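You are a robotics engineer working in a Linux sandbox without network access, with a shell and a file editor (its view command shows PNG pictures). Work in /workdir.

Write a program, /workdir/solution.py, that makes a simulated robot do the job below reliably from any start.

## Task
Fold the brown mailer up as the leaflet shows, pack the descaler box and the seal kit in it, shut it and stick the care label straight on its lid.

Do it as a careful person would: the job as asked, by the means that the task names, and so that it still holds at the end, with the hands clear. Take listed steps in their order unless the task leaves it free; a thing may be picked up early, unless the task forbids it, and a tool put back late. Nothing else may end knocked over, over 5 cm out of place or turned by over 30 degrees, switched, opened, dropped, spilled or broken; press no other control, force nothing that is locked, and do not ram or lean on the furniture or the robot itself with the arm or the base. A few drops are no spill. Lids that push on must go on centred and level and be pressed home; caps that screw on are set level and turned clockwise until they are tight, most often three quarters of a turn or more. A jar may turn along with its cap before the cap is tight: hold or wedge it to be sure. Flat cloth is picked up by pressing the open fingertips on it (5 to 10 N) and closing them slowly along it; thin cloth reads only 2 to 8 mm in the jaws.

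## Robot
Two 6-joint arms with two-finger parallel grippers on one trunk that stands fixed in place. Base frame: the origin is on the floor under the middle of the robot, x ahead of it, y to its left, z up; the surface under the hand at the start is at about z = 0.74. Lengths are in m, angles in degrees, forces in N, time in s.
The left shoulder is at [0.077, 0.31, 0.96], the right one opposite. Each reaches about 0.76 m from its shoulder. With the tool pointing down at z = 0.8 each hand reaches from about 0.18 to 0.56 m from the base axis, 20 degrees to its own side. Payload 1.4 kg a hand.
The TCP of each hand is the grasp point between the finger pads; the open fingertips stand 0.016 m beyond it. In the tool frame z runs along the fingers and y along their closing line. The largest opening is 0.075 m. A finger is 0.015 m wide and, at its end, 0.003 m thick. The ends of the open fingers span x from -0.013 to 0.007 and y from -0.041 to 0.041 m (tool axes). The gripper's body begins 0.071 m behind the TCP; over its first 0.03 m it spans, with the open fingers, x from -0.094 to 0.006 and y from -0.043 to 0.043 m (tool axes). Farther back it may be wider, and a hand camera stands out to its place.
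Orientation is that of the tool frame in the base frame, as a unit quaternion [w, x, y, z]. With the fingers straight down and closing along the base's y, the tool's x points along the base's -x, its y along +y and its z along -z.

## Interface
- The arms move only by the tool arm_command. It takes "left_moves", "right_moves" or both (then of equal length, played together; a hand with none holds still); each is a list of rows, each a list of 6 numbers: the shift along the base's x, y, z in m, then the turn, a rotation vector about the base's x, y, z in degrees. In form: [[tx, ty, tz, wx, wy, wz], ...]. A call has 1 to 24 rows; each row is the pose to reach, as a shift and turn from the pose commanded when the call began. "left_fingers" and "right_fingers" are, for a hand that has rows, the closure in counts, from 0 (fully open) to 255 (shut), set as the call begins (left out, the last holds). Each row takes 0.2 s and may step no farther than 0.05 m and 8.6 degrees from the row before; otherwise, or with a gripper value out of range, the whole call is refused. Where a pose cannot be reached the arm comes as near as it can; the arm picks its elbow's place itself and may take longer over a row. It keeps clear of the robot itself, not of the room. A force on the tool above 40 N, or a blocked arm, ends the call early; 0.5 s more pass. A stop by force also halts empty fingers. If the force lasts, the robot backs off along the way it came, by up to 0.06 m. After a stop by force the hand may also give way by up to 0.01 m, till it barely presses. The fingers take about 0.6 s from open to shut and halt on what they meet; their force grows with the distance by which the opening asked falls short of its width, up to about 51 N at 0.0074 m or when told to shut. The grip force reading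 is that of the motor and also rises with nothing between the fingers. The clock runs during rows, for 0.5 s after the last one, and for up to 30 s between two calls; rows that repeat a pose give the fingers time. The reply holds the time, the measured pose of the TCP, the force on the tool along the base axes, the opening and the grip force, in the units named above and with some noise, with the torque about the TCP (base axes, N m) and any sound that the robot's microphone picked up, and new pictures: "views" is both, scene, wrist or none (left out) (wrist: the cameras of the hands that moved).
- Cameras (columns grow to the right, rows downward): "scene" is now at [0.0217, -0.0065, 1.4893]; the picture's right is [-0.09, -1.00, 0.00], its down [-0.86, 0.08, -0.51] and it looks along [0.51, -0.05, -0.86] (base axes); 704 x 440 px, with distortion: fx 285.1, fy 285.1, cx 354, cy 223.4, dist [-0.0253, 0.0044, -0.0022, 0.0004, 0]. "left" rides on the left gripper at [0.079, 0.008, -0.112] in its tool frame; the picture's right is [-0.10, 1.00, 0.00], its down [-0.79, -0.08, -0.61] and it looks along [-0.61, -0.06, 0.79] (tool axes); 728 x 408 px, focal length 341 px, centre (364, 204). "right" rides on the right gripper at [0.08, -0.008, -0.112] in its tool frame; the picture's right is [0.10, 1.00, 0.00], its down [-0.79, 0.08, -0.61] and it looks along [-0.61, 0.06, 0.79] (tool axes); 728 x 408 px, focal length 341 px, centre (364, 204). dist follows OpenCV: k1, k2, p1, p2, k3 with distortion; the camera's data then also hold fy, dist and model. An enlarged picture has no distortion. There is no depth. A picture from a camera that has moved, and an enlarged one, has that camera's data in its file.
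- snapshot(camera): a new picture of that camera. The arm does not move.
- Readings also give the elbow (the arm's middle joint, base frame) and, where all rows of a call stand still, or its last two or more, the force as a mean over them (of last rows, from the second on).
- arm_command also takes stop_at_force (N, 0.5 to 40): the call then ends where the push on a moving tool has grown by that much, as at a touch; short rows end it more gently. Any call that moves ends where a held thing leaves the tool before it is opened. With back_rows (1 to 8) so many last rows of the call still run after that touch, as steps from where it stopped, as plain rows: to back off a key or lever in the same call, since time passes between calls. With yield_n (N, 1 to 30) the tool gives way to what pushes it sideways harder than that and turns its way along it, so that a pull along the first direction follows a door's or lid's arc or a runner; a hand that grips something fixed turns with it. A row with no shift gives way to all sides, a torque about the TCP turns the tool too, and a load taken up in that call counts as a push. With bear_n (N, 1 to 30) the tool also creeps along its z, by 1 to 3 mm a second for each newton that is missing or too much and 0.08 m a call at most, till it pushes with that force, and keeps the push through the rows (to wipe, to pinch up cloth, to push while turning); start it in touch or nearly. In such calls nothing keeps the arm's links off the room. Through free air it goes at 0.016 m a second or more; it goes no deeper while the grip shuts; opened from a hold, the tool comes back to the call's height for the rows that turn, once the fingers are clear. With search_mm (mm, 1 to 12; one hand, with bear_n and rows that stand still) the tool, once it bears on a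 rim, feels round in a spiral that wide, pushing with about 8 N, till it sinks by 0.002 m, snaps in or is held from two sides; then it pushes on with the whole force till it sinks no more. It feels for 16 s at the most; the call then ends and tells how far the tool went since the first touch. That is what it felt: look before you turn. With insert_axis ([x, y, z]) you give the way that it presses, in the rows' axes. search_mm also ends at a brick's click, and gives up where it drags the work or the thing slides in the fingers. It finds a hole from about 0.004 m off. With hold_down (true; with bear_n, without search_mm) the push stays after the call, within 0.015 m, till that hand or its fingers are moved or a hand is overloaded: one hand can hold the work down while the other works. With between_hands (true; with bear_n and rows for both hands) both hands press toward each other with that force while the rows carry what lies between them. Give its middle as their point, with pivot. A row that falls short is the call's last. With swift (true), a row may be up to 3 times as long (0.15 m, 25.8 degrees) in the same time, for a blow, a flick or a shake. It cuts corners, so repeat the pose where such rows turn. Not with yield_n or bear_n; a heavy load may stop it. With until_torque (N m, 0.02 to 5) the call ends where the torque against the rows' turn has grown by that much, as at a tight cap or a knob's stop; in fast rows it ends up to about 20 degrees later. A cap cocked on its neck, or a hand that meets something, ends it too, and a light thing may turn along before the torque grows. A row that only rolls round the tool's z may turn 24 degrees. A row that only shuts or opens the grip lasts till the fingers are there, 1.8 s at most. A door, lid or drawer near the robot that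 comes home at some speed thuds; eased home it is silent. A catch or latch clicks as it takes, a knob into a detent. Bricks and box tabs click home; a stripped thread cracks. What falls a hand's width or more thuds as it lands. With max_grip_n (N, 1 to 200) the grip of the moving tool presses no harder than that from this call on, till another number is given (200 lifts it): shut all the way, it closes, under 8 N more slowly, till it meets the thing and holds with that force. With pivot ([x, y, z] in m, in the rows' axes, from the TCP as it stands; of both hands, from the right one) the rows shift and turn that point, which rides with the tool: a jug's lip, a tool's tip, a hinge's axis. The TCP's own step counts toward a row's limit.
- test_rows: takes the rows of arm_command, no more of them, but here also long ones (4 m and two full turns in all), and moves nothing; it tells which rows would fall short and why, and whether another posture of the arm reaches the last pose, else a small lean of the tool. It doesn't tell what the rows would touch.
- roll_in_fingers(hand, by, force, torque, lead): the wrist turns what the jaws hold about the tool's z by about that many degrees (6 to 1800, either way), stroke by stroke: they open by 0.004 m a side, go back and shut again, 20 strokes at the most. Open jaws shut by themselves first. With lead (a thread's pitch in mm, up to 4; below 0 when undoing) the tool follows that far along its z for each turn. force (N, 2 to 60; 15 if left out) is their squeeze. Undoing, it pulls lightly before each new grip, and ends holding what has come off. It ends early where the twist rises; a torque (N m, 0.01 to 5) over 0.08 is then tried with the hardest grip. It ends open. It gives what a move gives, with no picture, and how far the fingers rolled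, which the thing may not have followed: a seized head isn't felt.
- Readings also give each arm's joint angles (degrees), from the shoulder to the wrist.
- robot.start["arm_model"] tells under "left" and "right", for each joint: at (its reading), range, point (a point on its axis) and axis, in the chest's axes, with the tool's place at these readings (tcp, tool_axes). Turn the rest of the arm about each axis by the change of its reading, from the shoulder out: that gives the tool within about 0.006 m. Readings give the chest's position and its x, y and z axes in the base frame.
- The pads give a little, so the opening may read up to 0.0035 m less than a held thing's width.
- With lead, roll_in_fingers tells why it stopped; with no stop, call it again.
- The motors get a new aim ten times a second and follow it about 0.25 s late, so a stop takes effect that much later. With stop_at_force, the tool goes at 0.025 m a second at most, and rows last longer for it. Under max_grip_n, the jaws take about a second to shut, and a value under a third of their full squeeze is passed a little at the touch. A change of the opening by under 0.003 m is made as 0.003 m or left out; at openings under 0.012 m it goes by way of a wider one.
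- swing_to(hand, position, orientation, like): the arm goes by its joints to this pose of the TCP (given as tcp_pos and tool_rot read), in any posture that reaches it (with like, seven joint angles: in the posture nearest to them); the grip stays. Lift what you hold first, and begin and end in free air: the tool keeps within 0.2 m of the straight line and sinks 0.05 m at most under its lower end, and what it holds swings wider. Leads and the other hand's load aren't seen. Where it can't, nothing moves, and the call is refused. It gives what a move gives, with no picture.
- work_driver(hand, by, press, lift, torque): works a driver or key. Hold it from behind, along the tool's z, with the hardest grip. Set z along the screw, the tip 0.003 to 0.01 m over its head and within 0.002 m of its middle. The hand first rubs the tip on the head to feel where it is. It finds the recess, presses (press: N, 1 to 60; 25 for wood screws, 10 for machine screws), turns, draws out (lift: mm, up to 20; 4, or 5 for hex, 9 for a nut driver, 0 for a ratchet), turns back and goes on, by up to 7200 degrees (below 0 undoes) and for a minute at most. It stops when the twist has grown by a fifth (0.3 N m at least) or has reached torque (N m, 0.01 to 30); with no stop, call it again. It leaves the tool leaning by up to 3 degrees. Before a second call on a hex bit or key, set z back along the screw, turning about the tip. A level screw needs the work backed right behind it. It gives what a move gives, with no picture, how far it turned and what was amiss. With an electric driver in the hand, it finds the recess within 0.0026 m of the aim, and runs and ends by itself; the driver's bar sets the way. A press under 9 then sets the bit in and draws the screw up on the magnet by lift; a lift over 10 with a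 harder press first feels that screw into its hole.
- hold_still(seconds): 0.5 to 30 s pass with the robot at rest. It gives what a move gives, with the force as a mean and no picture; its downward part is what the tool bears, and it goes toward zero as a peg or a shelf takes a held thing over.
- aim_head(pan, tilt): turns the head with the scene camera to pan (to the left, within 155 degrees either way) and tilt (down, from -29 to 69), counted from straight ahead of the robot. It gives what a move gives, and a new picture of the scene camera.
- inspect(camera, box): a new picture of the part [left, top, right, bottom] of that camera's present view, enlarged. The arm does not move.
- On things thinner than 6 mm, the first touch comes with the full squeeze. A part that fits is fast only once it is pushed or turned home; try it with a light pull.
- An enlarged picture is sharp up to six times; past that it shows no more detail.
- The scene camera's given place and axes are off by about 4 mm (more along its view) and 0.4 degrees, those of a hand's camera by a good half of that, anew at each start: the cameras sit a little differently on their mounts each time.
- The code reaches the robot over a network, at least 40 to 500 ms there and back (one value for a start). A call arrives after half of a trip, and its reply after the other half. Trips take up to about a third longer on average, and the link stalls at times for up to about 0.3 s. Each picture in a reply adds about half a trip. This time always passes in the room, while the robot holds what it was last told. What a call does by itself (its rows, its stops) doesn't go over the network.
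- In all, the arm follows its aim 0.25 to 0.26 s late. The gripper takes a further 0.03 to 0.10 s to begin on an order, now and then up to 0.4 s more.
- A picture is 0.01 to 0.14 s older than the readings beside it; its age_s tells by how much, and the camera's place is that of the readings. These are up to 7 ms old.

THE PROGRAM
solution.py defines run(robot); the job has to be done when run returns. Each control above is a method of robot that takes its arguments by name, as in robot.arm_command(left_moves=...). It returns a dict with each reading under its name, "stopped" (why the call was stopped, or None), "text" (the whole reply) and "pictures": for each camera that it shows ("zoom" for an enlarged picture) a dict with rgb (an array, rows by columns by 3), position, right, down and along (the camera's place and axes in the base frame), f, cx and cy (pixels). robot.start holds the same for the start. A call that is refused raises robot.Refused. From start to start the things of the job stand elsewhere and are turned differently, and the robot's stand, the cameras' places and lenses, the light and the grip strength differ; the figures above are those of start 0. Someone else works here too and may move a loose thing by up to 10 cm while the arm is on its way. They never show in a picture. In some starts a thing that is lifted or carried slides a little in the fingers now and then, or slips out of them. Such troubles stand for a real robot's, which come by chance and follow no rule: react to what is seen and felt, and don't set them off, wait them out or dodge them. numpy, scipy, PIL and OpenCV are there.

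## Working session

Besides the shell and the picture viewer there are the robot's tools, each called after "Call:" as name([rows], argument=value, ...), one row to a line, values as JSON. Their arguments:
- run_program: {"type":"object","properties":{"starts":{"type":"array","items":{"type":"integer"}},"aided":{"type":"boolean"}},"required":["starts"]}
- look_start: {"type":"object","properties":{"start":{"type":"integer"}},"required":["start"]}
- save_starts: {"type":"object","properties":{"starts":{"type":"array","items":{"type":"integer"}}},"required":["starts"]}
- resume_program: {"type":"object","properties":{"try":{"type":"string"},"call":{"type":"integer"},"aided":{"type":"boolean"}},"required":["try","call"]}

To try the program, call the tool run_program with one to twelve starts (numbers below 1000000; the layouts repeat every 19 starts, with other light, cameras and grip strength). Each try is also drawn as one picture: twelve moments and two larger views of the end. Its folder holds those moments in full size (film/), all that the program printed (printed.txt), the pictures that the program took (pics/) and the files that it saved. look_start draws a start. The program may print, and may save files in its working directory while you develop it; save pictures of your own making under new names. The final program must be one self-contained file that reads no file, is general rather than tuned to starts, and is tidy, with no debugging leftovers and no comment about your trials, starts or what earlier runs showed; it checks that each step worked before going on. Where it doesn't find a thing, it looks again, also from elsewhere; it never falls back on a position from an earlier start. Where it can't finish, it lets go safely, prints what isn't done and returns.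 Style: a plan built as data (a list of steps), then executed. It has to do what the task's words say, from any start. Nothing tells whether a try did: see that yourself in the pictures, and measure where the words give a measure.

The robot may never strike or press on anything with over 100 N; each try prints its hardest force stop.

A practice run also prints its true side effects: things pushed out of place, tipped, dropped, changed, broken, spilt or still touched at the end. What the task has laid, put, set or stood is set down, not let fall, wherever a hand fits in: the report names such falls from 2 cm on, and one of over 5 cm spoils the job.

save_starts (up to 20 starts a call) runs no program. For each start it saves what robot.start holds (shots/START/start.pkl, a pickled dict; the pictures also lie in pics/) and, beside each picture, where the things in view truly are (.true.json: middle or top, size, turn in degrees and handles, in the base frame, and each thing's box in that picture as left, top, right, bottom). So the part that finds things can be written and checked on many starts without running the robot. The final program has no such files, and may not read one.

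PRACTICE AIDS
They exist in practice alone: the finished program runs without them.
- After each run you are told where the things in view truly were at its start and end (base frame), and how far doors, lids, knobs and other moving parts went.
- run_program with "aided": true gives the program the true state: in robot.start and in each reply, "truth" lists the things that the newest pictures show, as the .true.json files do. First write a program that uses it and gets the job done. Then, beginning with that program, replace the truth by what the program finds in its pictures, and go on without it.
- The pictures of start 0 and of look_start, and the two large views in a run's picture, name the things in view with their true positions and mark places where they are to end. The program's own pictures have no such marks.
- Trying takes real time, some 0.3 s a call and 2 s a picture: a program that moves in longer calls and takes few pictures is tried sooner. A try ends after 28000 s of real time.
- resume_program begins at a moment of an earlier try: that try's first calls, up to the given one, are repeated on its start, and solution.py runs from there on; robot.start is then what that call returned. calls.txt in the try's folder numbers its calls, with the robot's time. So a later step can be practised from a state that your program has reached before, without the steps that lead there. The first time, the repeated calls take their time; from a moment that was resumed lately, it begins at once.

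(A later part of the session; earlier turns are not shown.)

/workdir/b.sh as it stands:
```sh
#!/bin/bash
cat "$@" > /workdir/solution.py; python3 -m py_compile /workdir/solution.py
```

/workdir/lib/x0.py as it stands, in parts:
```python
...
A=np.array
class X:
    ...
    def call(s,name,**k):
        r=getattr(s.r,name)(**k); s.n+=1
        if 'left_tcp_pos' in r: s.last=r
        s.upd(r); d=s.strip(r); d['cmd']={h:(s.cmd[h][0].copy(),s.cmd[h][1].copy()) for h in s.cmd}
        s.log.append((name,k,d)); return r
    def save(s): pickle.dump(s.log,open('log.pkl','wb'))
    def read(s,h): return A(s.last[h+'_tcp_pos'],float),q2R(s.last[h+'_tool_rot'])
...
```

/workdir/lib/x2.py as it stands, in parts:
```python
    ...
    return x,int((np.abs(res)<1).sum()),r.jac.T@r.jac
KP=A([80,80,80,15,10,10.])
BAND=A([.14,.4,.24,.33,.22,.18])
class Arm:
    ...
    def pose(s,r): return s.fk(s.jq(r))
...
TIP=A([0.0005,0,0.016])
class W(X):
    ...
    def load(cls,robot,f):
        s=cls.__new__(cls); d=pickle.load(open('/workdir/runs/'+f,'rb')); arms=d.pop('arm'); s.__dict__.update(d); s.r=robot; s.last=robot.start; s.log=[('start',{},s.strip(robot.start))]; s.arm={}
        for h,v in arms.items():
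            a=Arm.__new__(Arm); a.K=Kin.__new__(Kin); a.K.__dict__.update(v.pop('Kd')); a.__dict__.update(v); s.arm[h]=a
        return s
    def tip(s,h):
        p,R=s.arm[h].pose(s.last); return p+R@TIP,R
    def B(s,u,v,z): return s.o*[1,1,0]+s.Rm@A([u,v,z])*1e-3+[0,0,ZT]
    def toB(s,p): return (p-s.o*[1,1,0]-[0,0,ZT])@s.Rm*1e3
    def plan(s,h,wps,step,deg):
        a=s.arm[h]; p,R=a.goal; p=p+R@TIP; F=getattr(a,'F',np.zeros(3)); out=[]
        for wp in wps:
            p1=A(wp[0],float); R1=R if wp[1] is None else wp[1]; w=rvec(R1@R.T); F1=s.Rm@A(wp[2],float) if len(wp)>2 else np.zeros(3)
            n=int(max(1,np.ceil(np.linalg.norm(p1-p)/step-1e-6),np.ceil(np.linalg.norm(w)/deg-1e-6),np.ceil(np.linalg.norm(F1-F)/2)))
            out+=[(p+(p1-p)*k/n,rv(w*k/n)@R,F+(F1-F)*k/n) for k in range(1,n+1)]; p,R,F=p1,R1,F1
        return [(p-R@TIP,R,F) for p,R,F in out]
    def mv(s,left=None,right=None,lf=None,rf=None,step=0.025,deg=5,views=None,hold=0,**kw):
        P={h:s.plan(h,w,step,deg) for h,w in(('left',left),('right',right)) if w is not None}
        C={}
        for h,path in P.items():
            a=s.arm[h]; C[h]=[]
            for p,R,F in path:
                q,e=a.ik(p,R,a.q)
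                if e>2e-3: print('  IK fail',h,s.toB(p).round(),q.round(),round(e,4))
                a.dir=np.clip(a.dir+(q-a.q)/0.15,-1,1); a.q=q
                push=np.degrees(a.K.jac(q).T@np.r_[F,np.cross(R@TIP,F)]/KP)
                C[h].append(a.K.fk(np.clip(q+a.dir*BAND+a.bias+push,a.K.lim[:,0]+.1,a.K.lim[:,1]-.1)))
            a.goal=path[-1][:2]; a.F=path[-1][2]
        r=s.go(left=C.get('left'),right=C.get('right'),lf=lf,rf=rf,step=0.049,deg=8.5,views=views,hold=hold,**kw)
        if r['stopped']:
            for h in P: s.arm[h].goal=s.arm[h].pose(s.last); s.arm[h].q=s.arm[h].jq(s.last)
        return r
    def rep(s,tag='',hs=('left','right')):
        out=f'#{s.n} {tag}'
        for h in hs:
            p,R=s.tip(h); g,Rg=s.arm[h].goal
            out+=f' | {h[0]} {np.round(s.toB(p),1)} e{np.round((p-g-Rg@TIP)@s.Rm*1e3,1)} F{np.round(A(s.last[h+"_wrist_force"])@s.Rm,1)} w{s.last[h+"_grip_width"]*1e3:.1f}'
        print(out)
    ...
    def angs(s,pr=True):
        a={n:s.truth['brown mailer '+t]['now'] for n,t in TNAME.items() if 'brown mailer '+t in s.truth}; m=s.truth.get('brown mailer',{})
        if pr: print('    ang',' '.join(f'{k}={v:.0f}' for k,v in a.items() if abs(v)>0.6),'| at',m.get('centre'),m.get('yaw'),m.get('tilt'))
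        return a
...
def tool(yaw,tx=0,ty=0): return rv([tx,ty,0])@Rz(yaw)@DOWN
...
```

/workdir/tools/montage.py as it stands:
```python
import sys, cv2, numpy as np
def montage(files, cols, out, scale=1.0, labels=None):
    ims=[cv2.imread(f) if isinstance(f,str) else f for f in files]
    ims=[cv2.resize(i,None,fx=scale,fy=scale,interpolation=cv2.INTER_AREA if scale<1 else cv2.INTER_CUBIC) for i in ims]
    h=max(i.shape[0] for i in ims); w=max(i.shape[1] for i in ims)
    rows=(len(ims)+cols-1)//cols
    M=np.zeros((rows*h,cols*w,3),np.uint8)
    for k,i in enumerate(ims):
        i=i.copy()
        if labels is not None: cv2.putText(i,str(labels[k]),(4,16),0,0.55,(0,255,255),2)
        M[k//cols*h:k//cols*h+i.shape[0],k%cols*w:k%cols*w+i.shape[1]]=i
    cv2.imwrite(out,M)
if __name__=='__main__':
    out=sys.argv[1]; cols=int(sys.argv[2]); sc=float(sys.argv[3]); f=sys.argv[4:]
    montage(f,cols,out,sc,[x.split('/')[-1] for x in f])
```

Call:
resume_program(try="005_start14", call=19, aided=true)

```text
start 14: the program ran to its end; ended at 85 s after 15 calls; force stops 0; side effects: cs box is still touched; picture: runs/008_start14/film.png
truly, at the start (base frame, m): brown mailer middle [0.319, -0.082, 0.741], turned -91.0 degrees; descaler box middle [0.352, 0.183, 0.757], turned -109.0 degrees; brown mailer inside top [0.323, -0.082, 0.742], turned -91.0 degrees; seal kit middle [0.433, 0.159, 0.757], turned -104.0 degrees; care label middle [0.389, -0.513, 0.815], turned -55.0 degrees; brown mailer right inner wall middle [0.316, -0.253, 0.741], turned to -0.0 degrees (shut 90.0, open 0.0); brown mailer right wall top middle [0.316, -0.223, 0.741], turned to -0.0 degrees (shut 90.0, open 0.0); brown mailer right outer wall middle [0.317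, -0.192, 0.741], turned to -0.0 degrees (shut 90.0, open 0.0); brown mailer right front ear middle [0.244, -0.178, 0.741], turned to -0.0 degrees (shut 90.0, open 0.0); brown mailer right back ear middle [0.39, -0.181, 0.741], turned to 0.0 degrees (shut 90.0, open 0.0); trim ring middle [0.481, 0.39, 0.758], turned -90.0 degrees; trim ring middle [0.481, 0.32, 0.758], turned -90.0 degrees; brown mailer right lid wing middle [0.467, -0.178, 0.741], turned to 0.0 degrees (shut 90.0, open 0.0); brown mailer front wall middle [0.245, -0.08, 0.741], turned to 0.0 degrees (shut 90.0, open 0.0); brown mailer back wall middle [0.394, -0.083, 0.741], turned to -0.0 degrees (shut 90.0, open 0.0); panel dial middle [0.529, 0.39, 0.756], turned -90.0 degrees
truly, at the end (base frame, m): brown mailer middle [0.319, -0.082, 0.741], turned -91.0 degrees; descaler box middle [0.352, 0.183, 0.757], turned -109.0 degrees; brown mailer inside top [0.323, -0.082, 0.742], turned -91.0 degrees; seal kit middle [0.433, 0.159, 0.757], turned -104.0 degrees; brown mailer right back ear middle [0.391, -0.181, 0.741], turned to 0.4 degrees (shut 90.0, open 0.0); brown mailer left outer wall middle [0.322, 0.028, 0.741], turned to 0.0 degrees (shut 90.0, open 0.0); brown mailer back wall middle [0.394, -0.083, 0.741], turned to 0.0 degrees (shut 90.0, open 0.0); brown mailer left back ear middle [0.394, 0.015, 0.741], turned to 0.0 degrees (shut 90.0, open 0.0); brown mailer front wall middle [0.245, -0.08, 0.741], turned to 0.0 degrees (shut 90.0, open 0.0); brown mailer right wall top middle [0.316, -0.223, 0.741], turned to -0.0 degrees (shut 90.0, open 0.0); brown mailer right outer wall middle [0.317, -0.192, 0.741], turned to 0.0 degrees (shut 90.0, open 0.0); brown mailer left front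 ear middle [0.248, 0.018, 0.741], turned to 0.0 degrees (shut 90.0, open 0.0); brown mailer right inner wall middle [0.316, -0.254, 0.741], turned to -0.0 degrees (shut 90.0, open 0.0); brown mailer left wall top middle [0.322, 0.06, 0.741], turned to -0.0 degrees (shut 90.0, open 0.0); brown mailer right lid wing middle [0.467, -0.178, 0.741], turned to -0.0 degrees (shut 90.0, open 0.0); brown mailer left inner wall middle [0.323, 0.09, 0.741], turned to -0.0 degrees (shut 90.0, open 0.0)
truly, parts that move: brown mailer right inner wall turns from 90 (shut) to 0 (open) degrees: -0 at the start, -0 to -0 on the way, -0 at the end; brown mailer right wall top turns from 90 (shut) to 0 (open) degrees: -0 at the start, -0 to -0 on the way, -0 at the end; brown mailer right outer wall turns from 90 (shut) to 0 (open) degrees: -0 at the start, -0 to -0 on the way, 0 at the end; brown mailer right front ear turns from 90 (shut) to 0 (open) degrees: -0 at the start, -0 to -0 on the way, -0 at the end; brown mailer right back ear turns from 90 (shut) to 0 (open) degrees: 0 at the start, 0 to 5 on the way, 0.4 at the end; brown mailer right lid wing turns from 90 (shut) to 0 (open) degrees: 0 at the start, 0 to 0 on the way, -0 at the end; brown mailer front wall turns from 90 (shut) to 0 (open) degrees: 0 at the start, 0 to 0 on the way, 0 at the end; brown mailer back wall turns from 90 (shut) to 0 (open) degrees: -0 at the start, -0 to -0 on the way, 0 at the end
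#21  | l [-35.4   6.2  -0.5] e[-5.4 -3.8 -2. ] F[-0.6 -0.4 11.8] w0.0 | r [126.8  68.7   7.4] e[-1.2 -1.3 -2.6] F[0.6 0.6 0.3] w0.0
tilt 0 3
#22  | r [125.2  69.6   0.8] e[ 1.2 -0.4  0.8] F[0.6 0.1 3.2] w0.0
#23  | r [119.8  69.3   1.1] e[-2.2 -0.7  1.1] F[ 3.2 -1.4  2. ] w0.0
#24  | r [119.8  69.4   1.5] e[-2.2 -0.6  1.5] F[3.4 0.4 1. ] w0.0
#25  | r [119.6  69.1   5.5] e[-1.9 -0.9  0.5] F[ 3.2 -0.4 -0.6] w0.0
    ang beR=5 | at [0.319, -0.082, 0.741] -91.0 0
#26 a20 | r [110.3  69.2  13.1] e[-3.8 -0.8  0.1] F[ 0.7 -0.7 -1.2] w0.0
    ang  | at [0.319, -0.082, 0.741] -91.0 0
#27 a40 | r [103.2  71.4  25.1] e[-4.4  1.4  0.6] F[-0.3  4.6 -2.5] w0.0
    ang  | at [0.319, -0.082, 0.741] -91.0 0
#28 a60 | r [93.8 69.3 32.6] e[-3.6 -0.7 -0.3] F[ 1.8 -3.6 -1.1] w0.0
    ang  | at [0.319, -0.082, 0.741] -91.0 0
#29 a80 | r [80.1 70.9 38.1] e[-4.9  0.9  0.7] F[ 1.3 -6.6  0.9] w0.0
    ang  | at [0.319, -0.082, 0.741] -91.0 0
#30 a100 | r [68.3 70.6 37.8] e[-3.5  0.6  0.4] F[ 1.4 -1.5  0.4] w0.0
    ang  | at [0.319, -0.082, 0.741] -91.0 0
    ang  | at [0.319, -0.082, 0.741] -91.0 0
    ang  | at [0.319, -0.082, 0.741] -91.0 0
19.774959564208984
```

```bash
cd /workdir; sed -i 's/KP=A(\[80,80,80,15/KP=A([80,80,80,20/' lib/x2.py; cat > exp/e4.py <<'E'
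def run(robot):
    x=W.load(robot,'005_start14/state_19.pkl'); B=x.B; t0=time.time()
    cs=lambda a:(np.cos(np.radians(a)),np.sin(np.radians(a)))
    try:
        RL=tool(0,-20); RR=tool(0,0)
        x.mv(left=[(B(-40,10,80),RL),(B(-40,10,10),RL),(B(-40,10,1.5),RL),(B(-40,10,1.5),RL,(0,0,-6))],right=[(B(128,70,80),RR),(B(128,70,10),RR)],lf=255,rf=255); x.rep()
        Fh=3
        x.mv(right=[(B(125,70,4),RR),(B(124,70,0),RR,(0,0,-1))],step=.005,hold=1); x.rep(hs=['right'])
        x.mv(right=[(B(122,70,0),RR,(-Fh,0,-1)),(B(122,70,0),RR,(-Fh,0,1))],step=.001,hold=1); x.rep(hs=['right'])
        for a in(10,20,30,45,60):
            c,s=cs(a); r=41.4; x.mv(right=[(B(78.4+2+r*c,70,r*s-(a/10 if a>30 else 0)),RR,(-Fh*min(1,(70-a)/30),0,0))],step=.002,views='wrist'); x.rep(f'a{a}',['right']); x.angs()
        for u,z in((95,26),(83,26),(72,26),(60,24),(50,16)):
            x.mv(right=[(B(u,70,z),RR)],step=.004,views='wrist'); x.rep(f'u{u}',['right']); x.angs()
            x.mv(right=[(B(125,70,z),RR),(B(125,70,8),RR)],step=.01,views='wrist'); print('   released',end=''); x.angs()
        for k in range(3):
            x.call('hold_still',seconds=10); x.call('snapshot',camera='right'); x.angs()
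        print(time.time()-t0)
    finally: x.save()
E
./b.sh lib/x[012].py exp/e4.py
```

```text
(no output)
```

Call:
resume_program(try="005_start14", call=19, aided=true)

```text
start 14: the program ran to its end; ended at 129 s after 25 calls; force stops 0; side effects: cs box is still touched; picture: runs/009_start14/film.png
truly, at the start (base frame, m): brown mailer middle [0.319, -0.082, 0.741], turned -91.0 degrees; descaler box middle [0.352, 0.183, 0.757], turned -109.0 degrees; brown mailer inside top [0.323, -0.082, 0.742], turned -91.0 degrees; seal kit middle [0.433, 0.159, 0.757], turned -104.0 degrees; care label middle [0.389, -0.513, 0.815], turned -55.0 degrees; brown mailer right inner wall middle [0.316, -0.253, 0.741], turned to -0.0 degrees (shut 90.0, open 0.0); brown mailer right wall top middle [0.316, -0.223, 0.741], turned to -0.0 degrees (shut 90.0, open 0.0); brown mailer right outer wall middle [0.317, -0.192, 0.741], turned to -0.0 degrees (shut 90.0, open 0.0); brown mailer right front ear middle [0.244, -0.178, 0.741], turned to -0.0 degrees (shut 90.0, open 0.0); brown mailer right back ear middle [0.39, -0.181, 0.741], turned to 0.0 degrees (shut 90.0, open 0.0); trim ring middle [0.481, 0.39, 0.758], turned -90.0 degrees; trim ring middle [0.481, 0.32, 0.758], turned -90.0 degrees; brown mailer right lid wing middle [0.467, -0.178, 0.741], turned to 0.0 degrees (shut 90.0, open 0.0); brown mailer front wall middle [0.245, -0.08, 0.741], turned to 0.0 degrees (shut 90.0, open 0.0); brown mailer back wall middle [0.394, -0.083, 0.741], turned to -0.0 degrees (shut 90.0, open 0.0); panel dial middle [0.529, 0.39, 0.756], turned -90.0 degrees
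truly, at the end (base frame, m): brown mailer middle [0.319, -0.082, 0.741], turned -91.0 degrees; descaler box middle [0.352, 0.183, 0.757], turned -109.0 degrees; brown mailer inside top [0.323, -0.082, 0.742], turned -91.0 degrees; seal kit middle [0.433, 0.159, 0.757], turned -104.0 degrees; brown mailer right back ear middle [0.391, -0.181, 0.741], turned to 0.3 degrees (shut 90.0, open 0.0); brown mailer left outer wall middle [0.321, 0.028, 0.741], turned to 0.0 degrees (shut 90.0, open 0.0); brown mailer right outer wall middle [0.317, -0.192, 0.741], turned to 0.0 degrees (shut 90.0, open 0.0); brown mailer right wall top middle [0.317, -0.223, 0.741], turned to -0.0 degrees (shut 90.0, open 0.0); brown mailer back wall middle [0.394, -0.083, 0.741], turned to 0.0 degrees (shut 90.0, open 0.0); brown mailer left back ear middle [0.394, 0.015, 0.741], turned to 0.0 degrees (shut 90.0, open 0.0); brown mailer right inner wall middle [0.316, -0.254, 0.741], turned to -0.0 degrees (shut 90.0, open 0.0); brown mailer right lid wing middle [0.467, -0.178, 0.741], turned to -0.0 degrees (shut 90.0, open 0.0); brown mailer left wall top middle [0.322, 0.06, 0.741], turned to -0.0 degrees (shut 90.0, open 0.0); brown mailer front wall middle [0.245, -0.08, 0.741], turned to 0.0 degrees (shut 90.0, open 0.0); brown mailer left front ear middle [0.248, 0.018, 0.741], turned to 0.0 degrees (shut 90.0, open 0.0); brown mailer left inner wall middle [0.323, 0.09, 0.741], turned to -0.0 degrees (shut 90.0, open 0.0)
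truly, parts that move: brown mailer right inner wall turns from 90 (shut) to 0 (open) degrees: -0 at the start, -0 to -0 on the way, -0 at the end; brown mailer right wall top turns from 90 (shut) to 0 (open) degrees: -0 at the start, -0 to -0 on the way, -0 at the end; brown mailer right outer wall turns from 90 (shut) to 0 (open) degrees: -0 at the start, -0 to -0 on the way, 0 at the end; brown mailer right front ear turns from 90 (shut) to 0 (open) degrees: -0 at the start, -0 to -0 on the way, -0 at the end; brown mailer right back ear turns from 90 (shut) to 0 (open) degrees: 0 at the start, 0 to 0.3 on the way, 0.3 at the end; brown mailer right lid wing turns from 90 (shut) to 0 (open) degrees: 0 at the start, 0 to 0 on the way, -0 at the end; brown mailer front wall turns from 90 (shut) to 0 (open) degrees: 0 at the start, 0 to 0 on the way, 0 at the end; brown mailer back wall turns from 90 (shut) to 0 (open) degrees: -0 at the start, -0 to -0 on the way, 0 at the end
#21  | l [-41.4   9.    0.4] e[-1.4 -1.  -1.1] F[ 0.1 -0.6  6.8] w0.0 | r [125.5  68.3   7.2] e[-2.5 -1.7 -2.8] F[0.4 0.8 0.4] w0.0
#22  | r [123.5  68.4   0.9] e[-0.5 -1.6  0.9] F[ 0.3 -1.   4. ] w0.0
#23  | r [119.8  67.6   1.3] e[-2.2 -2.4  1.3] F[ 3.  -1.3  0.7] w0.0
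#24 a10 | r [112.7  67.6   8.3] e[-8.5 -2.4  1.1] F[ 1.1 -2.3 -1.1] w0.0
    ang  | at [0.319, -0.082, 0.741] -91.0 0
#25 a20 | r [107.1  71.9  15.5] e[-12.2   1.9   1.3] F[ 0.6 -2.2  0.5] w0.0
    ang  | at [0.319, -0.082, 0.741] -91.0 0
#26 a30 | r [104.3  70.5  22.1] e[-12.    0.5   1.4] F[ 0.4  0.4 -0.2] w0.0
    ang  | at [0.319, -0.082, 0.741] -91.0 0
#27 a45 | r [98.6 71.  26.6] e[-11.    1.    1.8] F[ 1.3 -3.7 -0.3] w0.0
    ang  | at [0.319, -0.082, 0.741] -91.0 0
#28 a60 | r [94.8 69.1 30.9] e[-6.3 -0.9  1. ] F[ 0.9  0.4 -1. ] w0.0
    ang  | at [0.319, -0.082, 0.741] -91.0 0
#29 u95 | r [93.2 69.7 26.2] e[-1.8 -0.3  0.2] F[0.2 0.5 1.2] w0.0
    ang  | at [0.319, -0.082, 0.741] -91.0 0
   released    ang  | at [0.319, -0.082, 0.741] -91.0 0
#31 u83 | r [81.8 69.8 27.5] e[-1.2 -0.2  1.5] F[ 1.4 -3.2 -0.2] w0.0
    ang  | at [0.319, -0.082, 0.741] -91.0 0
   released    ang  | at [0.319, -0.082, 0.741] -91.0 0
#33 u72 | r [72.1 69.9 26.3] e[ 0.1 -0.1  0.3] F[ 0.2 -1.6  0.1] w0.0
    ang  | at [0.319, -0.082, 0.741] -91.0 0
   released    ang  | at [0.319, -0.082, 0.741] -91.0 0
#35 u60 | r [58.9 69.1 23.7] e[-1.1 -0.9 -0.3] F[ 1.3 -3.4  0.2] w0.0
    ang  | at [0.319, -0.082, 0.741] -91.0 0
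   released    ang  | at [0.319, -0.082, 0.741] -91.0 0
#37 u50 | r [48.9 69.  15.1] e[-1.1 -1.  -0.9] F[ 0.7 -0.6  0.7] w0.0
    ang  | at [0.319, -0.082, 0.741] -91.0 0
   released    ang  | at [0.319, -0.082, 0.741] -91.0 0
    ang  | at [0.319, -0.082, 0.741] -91.0 0
    ang  | at [0.319, -0.082, 0.741] -91.0 0
    ang  | at [0.319, -0.082, 0.741] -91.0 0
41.026461601257324
```

```bash
cd /workdir; python3 - <<'E'
s=open('lib/x2.py').read()
s=s.replace("p,R=s.arm[h].pose(s.last); return p+R@TIP,R","p,R=s.arm[h].pose(s.last); return p+R@s.pt(h),R\n    def pt(s,h): return getattr(s.arm[h],'pt',TIP)\n    def use(s,h,y=0,x=0,z=0): s.arm[h].pt=TIP+A([x,y,z])*1e-3")
s=s.replace("a=s.arm[h]; p,R=a.goal; p=p+R@TIP;","a=s.arm[h]; TIP=s.pt(h); p,R=a.goal; p=p+R@TIP;").replace("np.cross(R@TIP,F)","np.cross(R@s.pt(h),F)").replace("(p-g-Rg@TIP)","(p-g-Rg@s.pt(h))")
open('lib/x2.py','w').write(s)
E
cat > exp/e4.py <<'E'
def run(robot):
    x=W.load(robot,'005_start14/state_19.pkl'); B=x.B; t0=time.time()
    try:
        RL=tool(0,-25); RR=tool(0,0)
        x.mv(left=[(B(-60,10,80),RL),(B(-60,10,10),RL),(B(-60,10,1.5),RL),(B(-60,10,1.5),RL,(0,0,-6))],right=[(B(128,70,80),RR),(B(128,70,20),RR)],lf=255,rf=255); x.rep()
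        for f,tilt,Fh in[(255,8,3),(255,15,3),(255,25,3),(255,8,5),(0,3,3),(0,10,3),(0,20,3),(0,30,3),(0,45,3),(0,10,1.5),(0,20,1.5),(0,20,5)]:
            x.use('right',y=0 if f else -37.5)
            RR=tool(0,-tilt if f==0 and 0 else tilt); e=122 if f else 120
            x.mv(right=[(B(e+8,70,15),RR),(B(e+4,70,4),RR),(B(e+3,70,0),RR,(0,0,-.5))],step=.005,hold=1,rf=f); p1=x.toB(x.tip('right')[0])
            x.mv(right=[(B(e,70,0),RR,(-Fh,0,-.5))],step=.001,hold=1); p2=x.toB(x.tip('right')[0]);F=A(x.last['right_wrist_force'])@x.Rm
            x.mv(right=[(B(e-.5,70,7),RR,(-Fh,0,0))],step=.002,views='wrist'); p3=x.toB(x.tip('right')[0]); a=x.angs(0)
            print(f,tilt,Fh,p1.round(1),p2.round(1),F.round(1),p3.round(1),a.get('beR'))
            x.mv(right=[(B(e+8,70,7),RR),(B(e+8,70,15),RR),(B(112,70,15),RR),(B(112,70,1.5),RR,(0,0,-2)),(B(112,70,15),RR)],step=.01)
        print(time.time()-t0)
    finally: x.save()
E
./b.sh lib/x[012].py exp/e4.py
```

```text
(no output)
```

Call:
resume_program(try="005_start14", call=19, aided=true)

```text
start 14: the program ran to its end; ended at 153 s after 50 calls; force stops 0; side effects: cs box is still touched; picture: runs/010_start14/film.png
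truly, at the start (base frame, m): brown mailer middle [0.319, -0.082, 0.741], turned -91.0 degrees; descaler box middle [0.352, 0.183, 0.757], turned -109.0 degrees; brown mailer inside top [0.323, -0.082, 0.742], turned -91.0 degrees; seal kit middle [0.433, 0.159, 0.757], turned -104.0 degrees; care label middle [0.389, -0.513, 0.815], turned -55.0 degrees; brown mailer right inner wall middle [0.316, -0.253, 0.741], turned to -0.0 degrees (shut 90.0, open 0.0); brown mailer right wall top middle [0.316, -0.223, 0.741], turned to -0.0 degrees (shut 90.0, open 0.0); brown mailer right outer wall middle [0.317, -0.192, 0.741], turned to -0.0 degrees (shut 90.0, open 0.0); brown mailer right front ear middle [0.244, -0.178, 0.741], turned to -0.0 degrees (shut 90.0, open 0.0); brown mailer right back ear middle [0.39, -0.181, 0.741], turned to 0.0 degrees (shut 90.0, open 0.0); trim ring middle [0.481, 0.39, 0.758], turned -90.0 degrees; trim ring middle [0.481, 0.32, 0.758], turned -90.0 degrees; brown mailer right lid wing middle [0.467, -0.178, 0.741], turned to 0.0 degrees (shut 90.0, open 0.0); brown mailer front wall middle [0.245, -0.08, 0.741], turned to 0.0 degrees (shut 90.0, open 0.0); brown mailer back wall middle [0.394, -0.083, 0.741], turned to -0.0 degrees (shut 90.0, open 0.0); panel dial middle [0.529, 0.39, 0.756], turned -90.0 degrees
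truly, at the end (base frame, m): brown mailer middle [0.321, -0.081, 0.741], turned -90.0 degrees; descaler box middle [0.352, 0.183, 0.757], turned -109.0 degrees; brown mailer inside top [0.325, -0.081, 0.742], turned -90.0 degrees; seal kit middle [0.433, 0.159, 0.757], turned -104.0 degrees; brown mailer right back ear middle [0.394, -0.18, 0.741], turned to -0.0 degrees (shut 90.0, open 0.0); brown mailer left outer wall middle [0.321, 0.029, 0.741], turned to 0.0 degrees (shut 90.0, open 0.0); brown mailer left back ear middle [0.394, 0.017, 0.741], turned to 0.0 degrees (shut 90.0, open 0.0); brown mailer left wall top middle [0.321, 0.06, 0.741], turned to -0.0 degrees (shut 90.0, open 0.0); brown mailer right outer wall middle [0.321, -0.191, 0.741], turned to 0.0 degrees (shut 90.0, open 0.0); brown mailer back wall middle [0.396, -0.081, 0.741], turned to 0.0 degrees (shut 90.0, open 0.0); brown mailer left front ear middle [0.248, 0.017, 0.741], turned to 0.0 degrees (shut 90.0, open 0.0); brown mailer right lid wing middle [0.47, -0.175, 0.741], turned to -0.0 degrees (shut 90.0, open 0.0); brown mailer right wall top middle [0.321, -0.223, 0.741], turned to -0.0 degrees (shut 90.0, open 0.0); brown mailer left inner wall middle [0.321, 0.091, 0.741], turned to -0.0 degrees (shut 90.0, open 0.0); brown mailer front wall middle [0.246, -0.081, 0.741], turned to 0.0 degrees (shut 90.0, open 0.0); brown mailer right inner wall middle [0.321, -0.253, 0.741], turned to -0.0 degrees (shut 90.0, open 0.0)
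truly, parts that move: brown mailer right inner wall turns from 90 (shut) to 0 (open) degrees: -0 at the start, -0 to -0 on the way, -0 at the end; brown mailer right wall top turns from 90 (shut) to 0 (open) degrees: -0 at the start, -0 to -0 on the way, -0 at the end; brown mailer right outer wall turns from 90 (shut) to 0 (open) degrees: -0 at the start, -0 to 0.1 on the way, 0 at the end; brown mailer right front ear turns from 90 (shut) to 0 (open) degrees: -0 at the start, -0 to -0 on the way, -0 at the end; brown mailer right back ear turns from 90 (shut) to 0 (open) degrees: 0 at the start, 0 to 6.1 on the way, -0 at the end; brown mailer right lid wing turns from 90 (shut) to 0 (open) degrees: 0 at the start, 0 to 0 on the way, -0 at the end; brown mailer front wall turns from 90 (shut) to 0 (open) degrees: 0 at the start, 0 to 0 on the way, 0 at the end; brown mailer back wall turns from 90 (shut) to 0 (open) degrees: -0 at the start, -0 to -0 on the way, 0 at the end
#21  | l [-60.6   8.9   1. ] e[-0.6 -1.1 -0.5] F[ 0.3 -0.1  7.5] w0.0 | r [125.3  68.4  17.2] e[-2.7 -1.6 -2.8] F[ 0.5 -0.1 -0.1] w0.0
255 8 3 [126.4  69.    1.2] [119.3  67.8   1.6] [ 3.2 -1.7  2.3] [110.8  68.8   9.4] -0.0
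255 15 3 [125.9  68.8   1.6] [119.1  67.1   1.7] [ 3.  -1.9  2.5] [111.2  68.7   9.2] 0.1
255 25 3 [126.4  69.2   2. ] [118.5  68.7   2.6] [2.5 0.1 1.4] [110.4  67.7  10.2] -0.0
255 8 5 [126.4  69.9   0.9] [118.1  69.2   1.5] [ 4.8 -0.7  2.4] [100.5  69.5  11.5] 0.1
0 3 3 [122.8  71.5   0.8] [116.4  71.4   1.2] [3.1 0.8 0.1] [116.4  71.3   6.2] 6.1
0 10 3 [124.6  69.    1.4] [116.6  69.2   1.2] [ 2.4 -2.7  2.2] [111.9  68.    7.9] 0.4
0 20 3 [124.4  69.6   1.7] [116.2  67.8   2.3] [2.5 0.  1.7] [107.5  68.9   9.5] -0.0
0 30 3 [124.9  69.9   2.5] [115.5  69.3   3.6] [2.8 0.7 2.2] [107.6  67.9  10.4] -0.0
0 45 3 [124.4  69.4   3.1] [116.3  68.8   4.2] [3.7 2.9 0.3] [109.5  66.9  12. ] -0.0
0 10 1.5 [124.   70.2   1.3] [117.5  69.9   1.6] [1.4 0.3 1.9] [115.2  71.8   8.4] 0.0
0 20 1.5 [124.7  69.3   2. ] [117.2  67.5   2.3] [1.5 0.4 1.3] [114.2  69.6   7.7] -0.0
0 20 5 [125.2  67.4   2. ] [115.5  66.6   2.5] [ 4.5 -0.1  0.7] [102.2  63.9  11.2] 0.2
64.59923076629639
```

```bash
cd /workdir; cat > exp/e4.py <<'E'
def run(robot):
    x=W.load(robot,'005_start14/state_19.pkl'); B=x.B; t0=time.time()
    try:
        RL=tool(0,-25); RR=tool(0,0)
        x.mv(left=[(B(-60,10,80),RL),(B(-60,10,10),RL),(B(-60,10,1.5),RL),(B(-60,10,1.5),RL,(0,0,-6))],right=[(B(128,70,80),RR),(B(128,70,20),RR)],lf=255,rf=255); x.rep()
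        for f,tilt,Fh,st in[(0,-8,3,4),(0,-4,3,4),(0,0,3,4),(0,3,3,4),(0,6,3,4),(0,0,2,4),(0,0,1,4),(0,0,5,4),(0,-4,5,4),(0,0,3,1.5),(0,0,3,15),(255,0,3,4),(255,-4,3,4)]:
            x.use('right',y=0 if f else -37.5)
            RR=tool(0,tilt); e=122 if f else 119
            x.mv(right=[(B(e+8,70,15),RR),(B(e+4,70,4),RR),(B(e+3,70,0),RR,(0,0,-.5))],step=.005,hold=1,rf=f); p1=x.toB(x.tip('right')[0])
            x.mv(right=[(B(e,70,0),RR,(-Fh,0,-.5))],step=.001,hold=1); p2=x.toB(x.tip('right')[0]);F=A(x.last['right_wrist_force'])@x.Rm
            x.mv(right=[(B(e-2,70,14),RR,(-Fh,0,0))],step=st*1e-3,views='wrist'); p3=x.toB(x.tip('right')[0]); a=x.angs(0)
            x.mv(right=[(B(e+12,70,14),RR),(B(e+12,70,20),RR)],views='wrist' if a.get('beR')>2 else None); b=x.angs(0)
            print(f,tilt,Fh,st,p1.round(1),p2.round(1),F.round(1),p3.round(1),a.get('beR'),b.get('beR'))
            x.mv(right=[(B(112,70,20),RR),(B(112,70,1.5),RR,(0,0,-2)),(B(112,70,15),RR)],step=.01)
        print(time.time()-t0)
    finally: x.save()
E
./b.sh lib/x[012].py exp/e4.py
```

```text
(no output)
```

Call:
resume_program(try="005_start14", call=19, aided=true)

```text
start 14: the program ran to its end; ended at 171 s after 67 calls; force stops 0; side effects: cs box is still touched; picture: runs/011_start14/film.png
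truly, at the start (base frame, m): brown mailer middle [0.319, -0.082, 0.741], turned -91.0 degrees; descaler box middle [0.352, 0.183, 0.757], turned -109.0 degrees; brown mailer inside top [0.323, -0.082, 0.742], turned -91.0 degrees; seal kit middle [0.433, 0.159, 0.757], turned -104.0 degrees; care label middle [0.389, -0.513, 0.815], turned -55.0 degrees; brown mailer right inner wall middle [0.316, -0.253, 0.741], turned to -0.0 degrees (shut 90.0, open 0.0); brown mailer right wall top middle [0.316, -0.223, 0.741], turned to -0.0 degrees (shut 90.0, open 0.0); brown mailer right outer wall middle [0.317, -0.192, 0.741], turned to -0.0 degrees (shut 90.0, open 0.0); brown mailer right front ear middle [0.244, -0.178, 0.741], turned to -0.0 degrees (shut 90.0, open 0.0); brown mailer right back ear middle [0.39, -0.181, 0.741], turned to 0.0 degrees (shut 90.0, open 0.0); trim ring middle [0.481, 0.39, 0.758], turned -90.0 degrees; trim ring middle [0.481, 0.32, 0.758], turned -90.0 degrees; brown mailer right lid wing middle [0.467, -0.178, 0.741], turned to 0.0 degrees (shut 90.0, open 0.0); brown mailer front wall middle [0.245, -0.08, 0.741], turned to 0.0 degrees (shut 90.0, open 0.0); brown mailer back wall middle [0.394, -0.083, 0.741], turned to -0.0 degrees (shut 90.0, open 0.0); panel dial middle [0.529, 0.39, 0.756], turned -90.0 degrees
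truly, at the end (base frame, m): brown mailer middle [0.32, -0.081, 0.741], turned -91.0 degrees; descaler box middle [0.352, 0.183, 0.757], turned -109.0 degrees; brown mailer inside top [0.324, -0.081, 0.742], turned -91.0 degrees; seal kit middle [0.433, 0.159, 0.757], turned -104.0 degrees; brown mailer right back ear middle [0.392, -0.18, 0.743], turned to 4.8 degrees (shut 90.0, open 0.0); brown mailer left outer wall middle [0.321, 0.029, 0.741], turned to 0.0 degrees (shut 90.0, open 0.0); brown mailer left back ear middle [0.394, 0.016, 0.741], turned to 0.1 degrees (shut 90.0, open 0.0); brown mailer right outer wall middle [0.319, -0.191, 0.741], turned to 0.0 degrees (shut 90.0, open 0.0); brown mailer right wall top middle [0.319, -0.223, 0.741], turned to -0.0 degrees (shut 90.0, open 0.0); brown mailer left wall top middle [0.321, 0.06, 0.741], turned to -0.0 degrees (shut 90.0, open 0.0); brown mailer right lid wing middle [0.468, -0.177, 0.741], turned to 0.1 degrees (shut 90.0, open 0.0); brown mailer left front ear middle [0.248, 0.018, 0.741], turned to 0.0 degrees (shut 90.0, open 0.0); brown mailer back wall middle [0.395, -0.082, 0.741], turned to 0.0 degrees (shut 90.0, open 0.0); brown mailer right inner wall middle [0.318, -0.253, 0.741], turned to -0.0 degrees (shut 90.0, open 0.0); brown mailer left inner wall middle [0.322, 0.09, 0.741], turned to -0.0 degrees (shut 90.0, open 0.0); brown mailer front wall middle [0.245, -0.081, 0.741], turned to 0.0 degrees (shut 90.0, open 0.0)
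truly, parts that move: brown mailer right inner wall turns from 90 (shut) to 0 (open) degrees: -0 at the start, -0 to -0 on the way, -0 at the end; brown mailer right wall top turns from 90 (shut) to 0 (open) degrees: -0 at the start, -0 to -0 on the way, -0 at the end; brown mailer right outer wall turns from 90 (shut) to 0 (open) degrees: -0 at the start, -0 to -0 on the way, 0 at the end; brown mailer right front ear turns from 90 (shut) to 0 (open) degrees: -0 at the start, -0 to -0 on the way, -0 at the end; brown mailer right back ear turns from 90 (shut) to 0 (open) degrees: 0 at the start, 0 to 21.8 on the way, 4.8 at the end; brown mailer right lid wing turns from 90 (shut) to 0 (open) degrees: 0 at the start, 0 to 0.1 on the way, 0.1 at the end; brown mailer front wall turns from 90 (shut) to 0 (open) degrees: 0 at the start, 0 to 0 on the way, 0 at the end; brown mailer back wall turns from 90 (shut) to 0 (open) degrees: -0 at the start, -0 to -0 on the way, 0 at the end
#21  | l [-60.6   8.9   1. ] e[-0.6 -1.1 -0.5] F[ 0.3 -0.1  7.5] w0.0 | r [125.3  68.4  17.2] e[-2.7 -1.6 -2.8] F[ 0.5 -0.1 -0.1] w0.0
0 -8 3 4 [125.7  70.6  12.2] [123.7  70.   13.1] [5.8 0.3 8.6] [105.9  67.2  14.3] 0.0 0.0
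0 -4 3 4 [123.8  71.1   7.5] [107.3  68.2   4.4] [ 3.  -5.6  5.3] [104.1  70.4  12.6] 0.1 0.1
0 0 3 4 [123.2  67.5   2.3] [117.5  68.7   1.8] [3.1 0.5 2.1] [104.3  70.6  13.9] 0.6 0.6
0 3 3 4 [123.4  67.6   1. ] [117.3  67.6   1.2] [3.1 0.4 2.1] [115.7  67.2  13.7] 16.6 0.9
0 6 3 4 [123.4  70.3   1. ] [116.9  69.6   1.3] [ 4.  -1.   1.2] [115.2  69.6  14.5] 18.0 2.3
0 0 2 4 [122.8  71.7   2.5] [117.5  70.5   2.1] [ 2.9 -1.1  1.1] [114.   69.1  13.7] 3.1 3.1
0 0 1 4 [124.8  67.2   2.7] [118.4  67.9   2.7] [ 0.9 -1.3  1.2] [115.6  70.3  13.8] 5.0 5.0
0 0 5 4 [124.6  69.9   2.6] [116.4  69.4   1.9] [ 5.2 -0.5  2.3] [114.1  69.3  15.1] 19.7 3.8
0 -4 5 4 [123.6  70.9   7.2] [96.5 70.6  2.5] [ 2.  -1.3  2.5] [92.9 72.  13.7] 3.2 3.2
0 0 3 1.5 [125.2  66.4   2.4] [116.9  67.4   2. ] [ 3.4 -1.   1. ] [115.2  67.7  12.3] 17.0 4.4
0 0 3 15 [123.8  67.9   1.9] [116.6  68.7   1.7] [2.4 0.3 1.9] [114.8  68.2  13.8] 19.6 4.8
255 0 3 4 [126.5  68.    0.8] [119.5  67.8   1. ] [3.7 0.4 1.6] [116.6  67.6  14. ] 20.8 5.4
255 -4 3 4 [125.7  68.9   0.9] [119.6  68.8   1.3] [3.1 0.1 1.4] [116.8  68.3  14.6] 21.8 6.1
62.126561641693115
```

```bash
cd /workdir; ls; ls exp lib tools runs; cat b.sh last.sh
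```

```text
__pycache__
b.sh
exp
last.sh
lib
pics
runs
scratch
shots
solution.py
start0
tools
exp:
e1.py
e2.py
e3.py
e4.py

lib:
x0.py
x1.py
x2.py

runs:
002_start18
003_start14
004_start16
004_start2
005_start14
006_start14
007_start14
008_start14
009_start14
010_start14
011_start14

tools:
calib_fit.py
calib_study.py
montage.py
util.py
#!/bin/bash
cat "$@" > /workdir/solution.py; python3 -m py_compile /workdir/solution.py
#!/bin/bash
cd /workdir; R=$(ls -d runs/* | tail -1); echo $R; cut -c1-${W:-220} $R/printed.txt | head -${N:-200}
python3 tools/montage.py scratch/a.png ${C:-3} ${S:-0.8} $(ls $R/pics/*.png | grep -v '/000_' | grep "${G:-png}" | tail -${T:-12})
```

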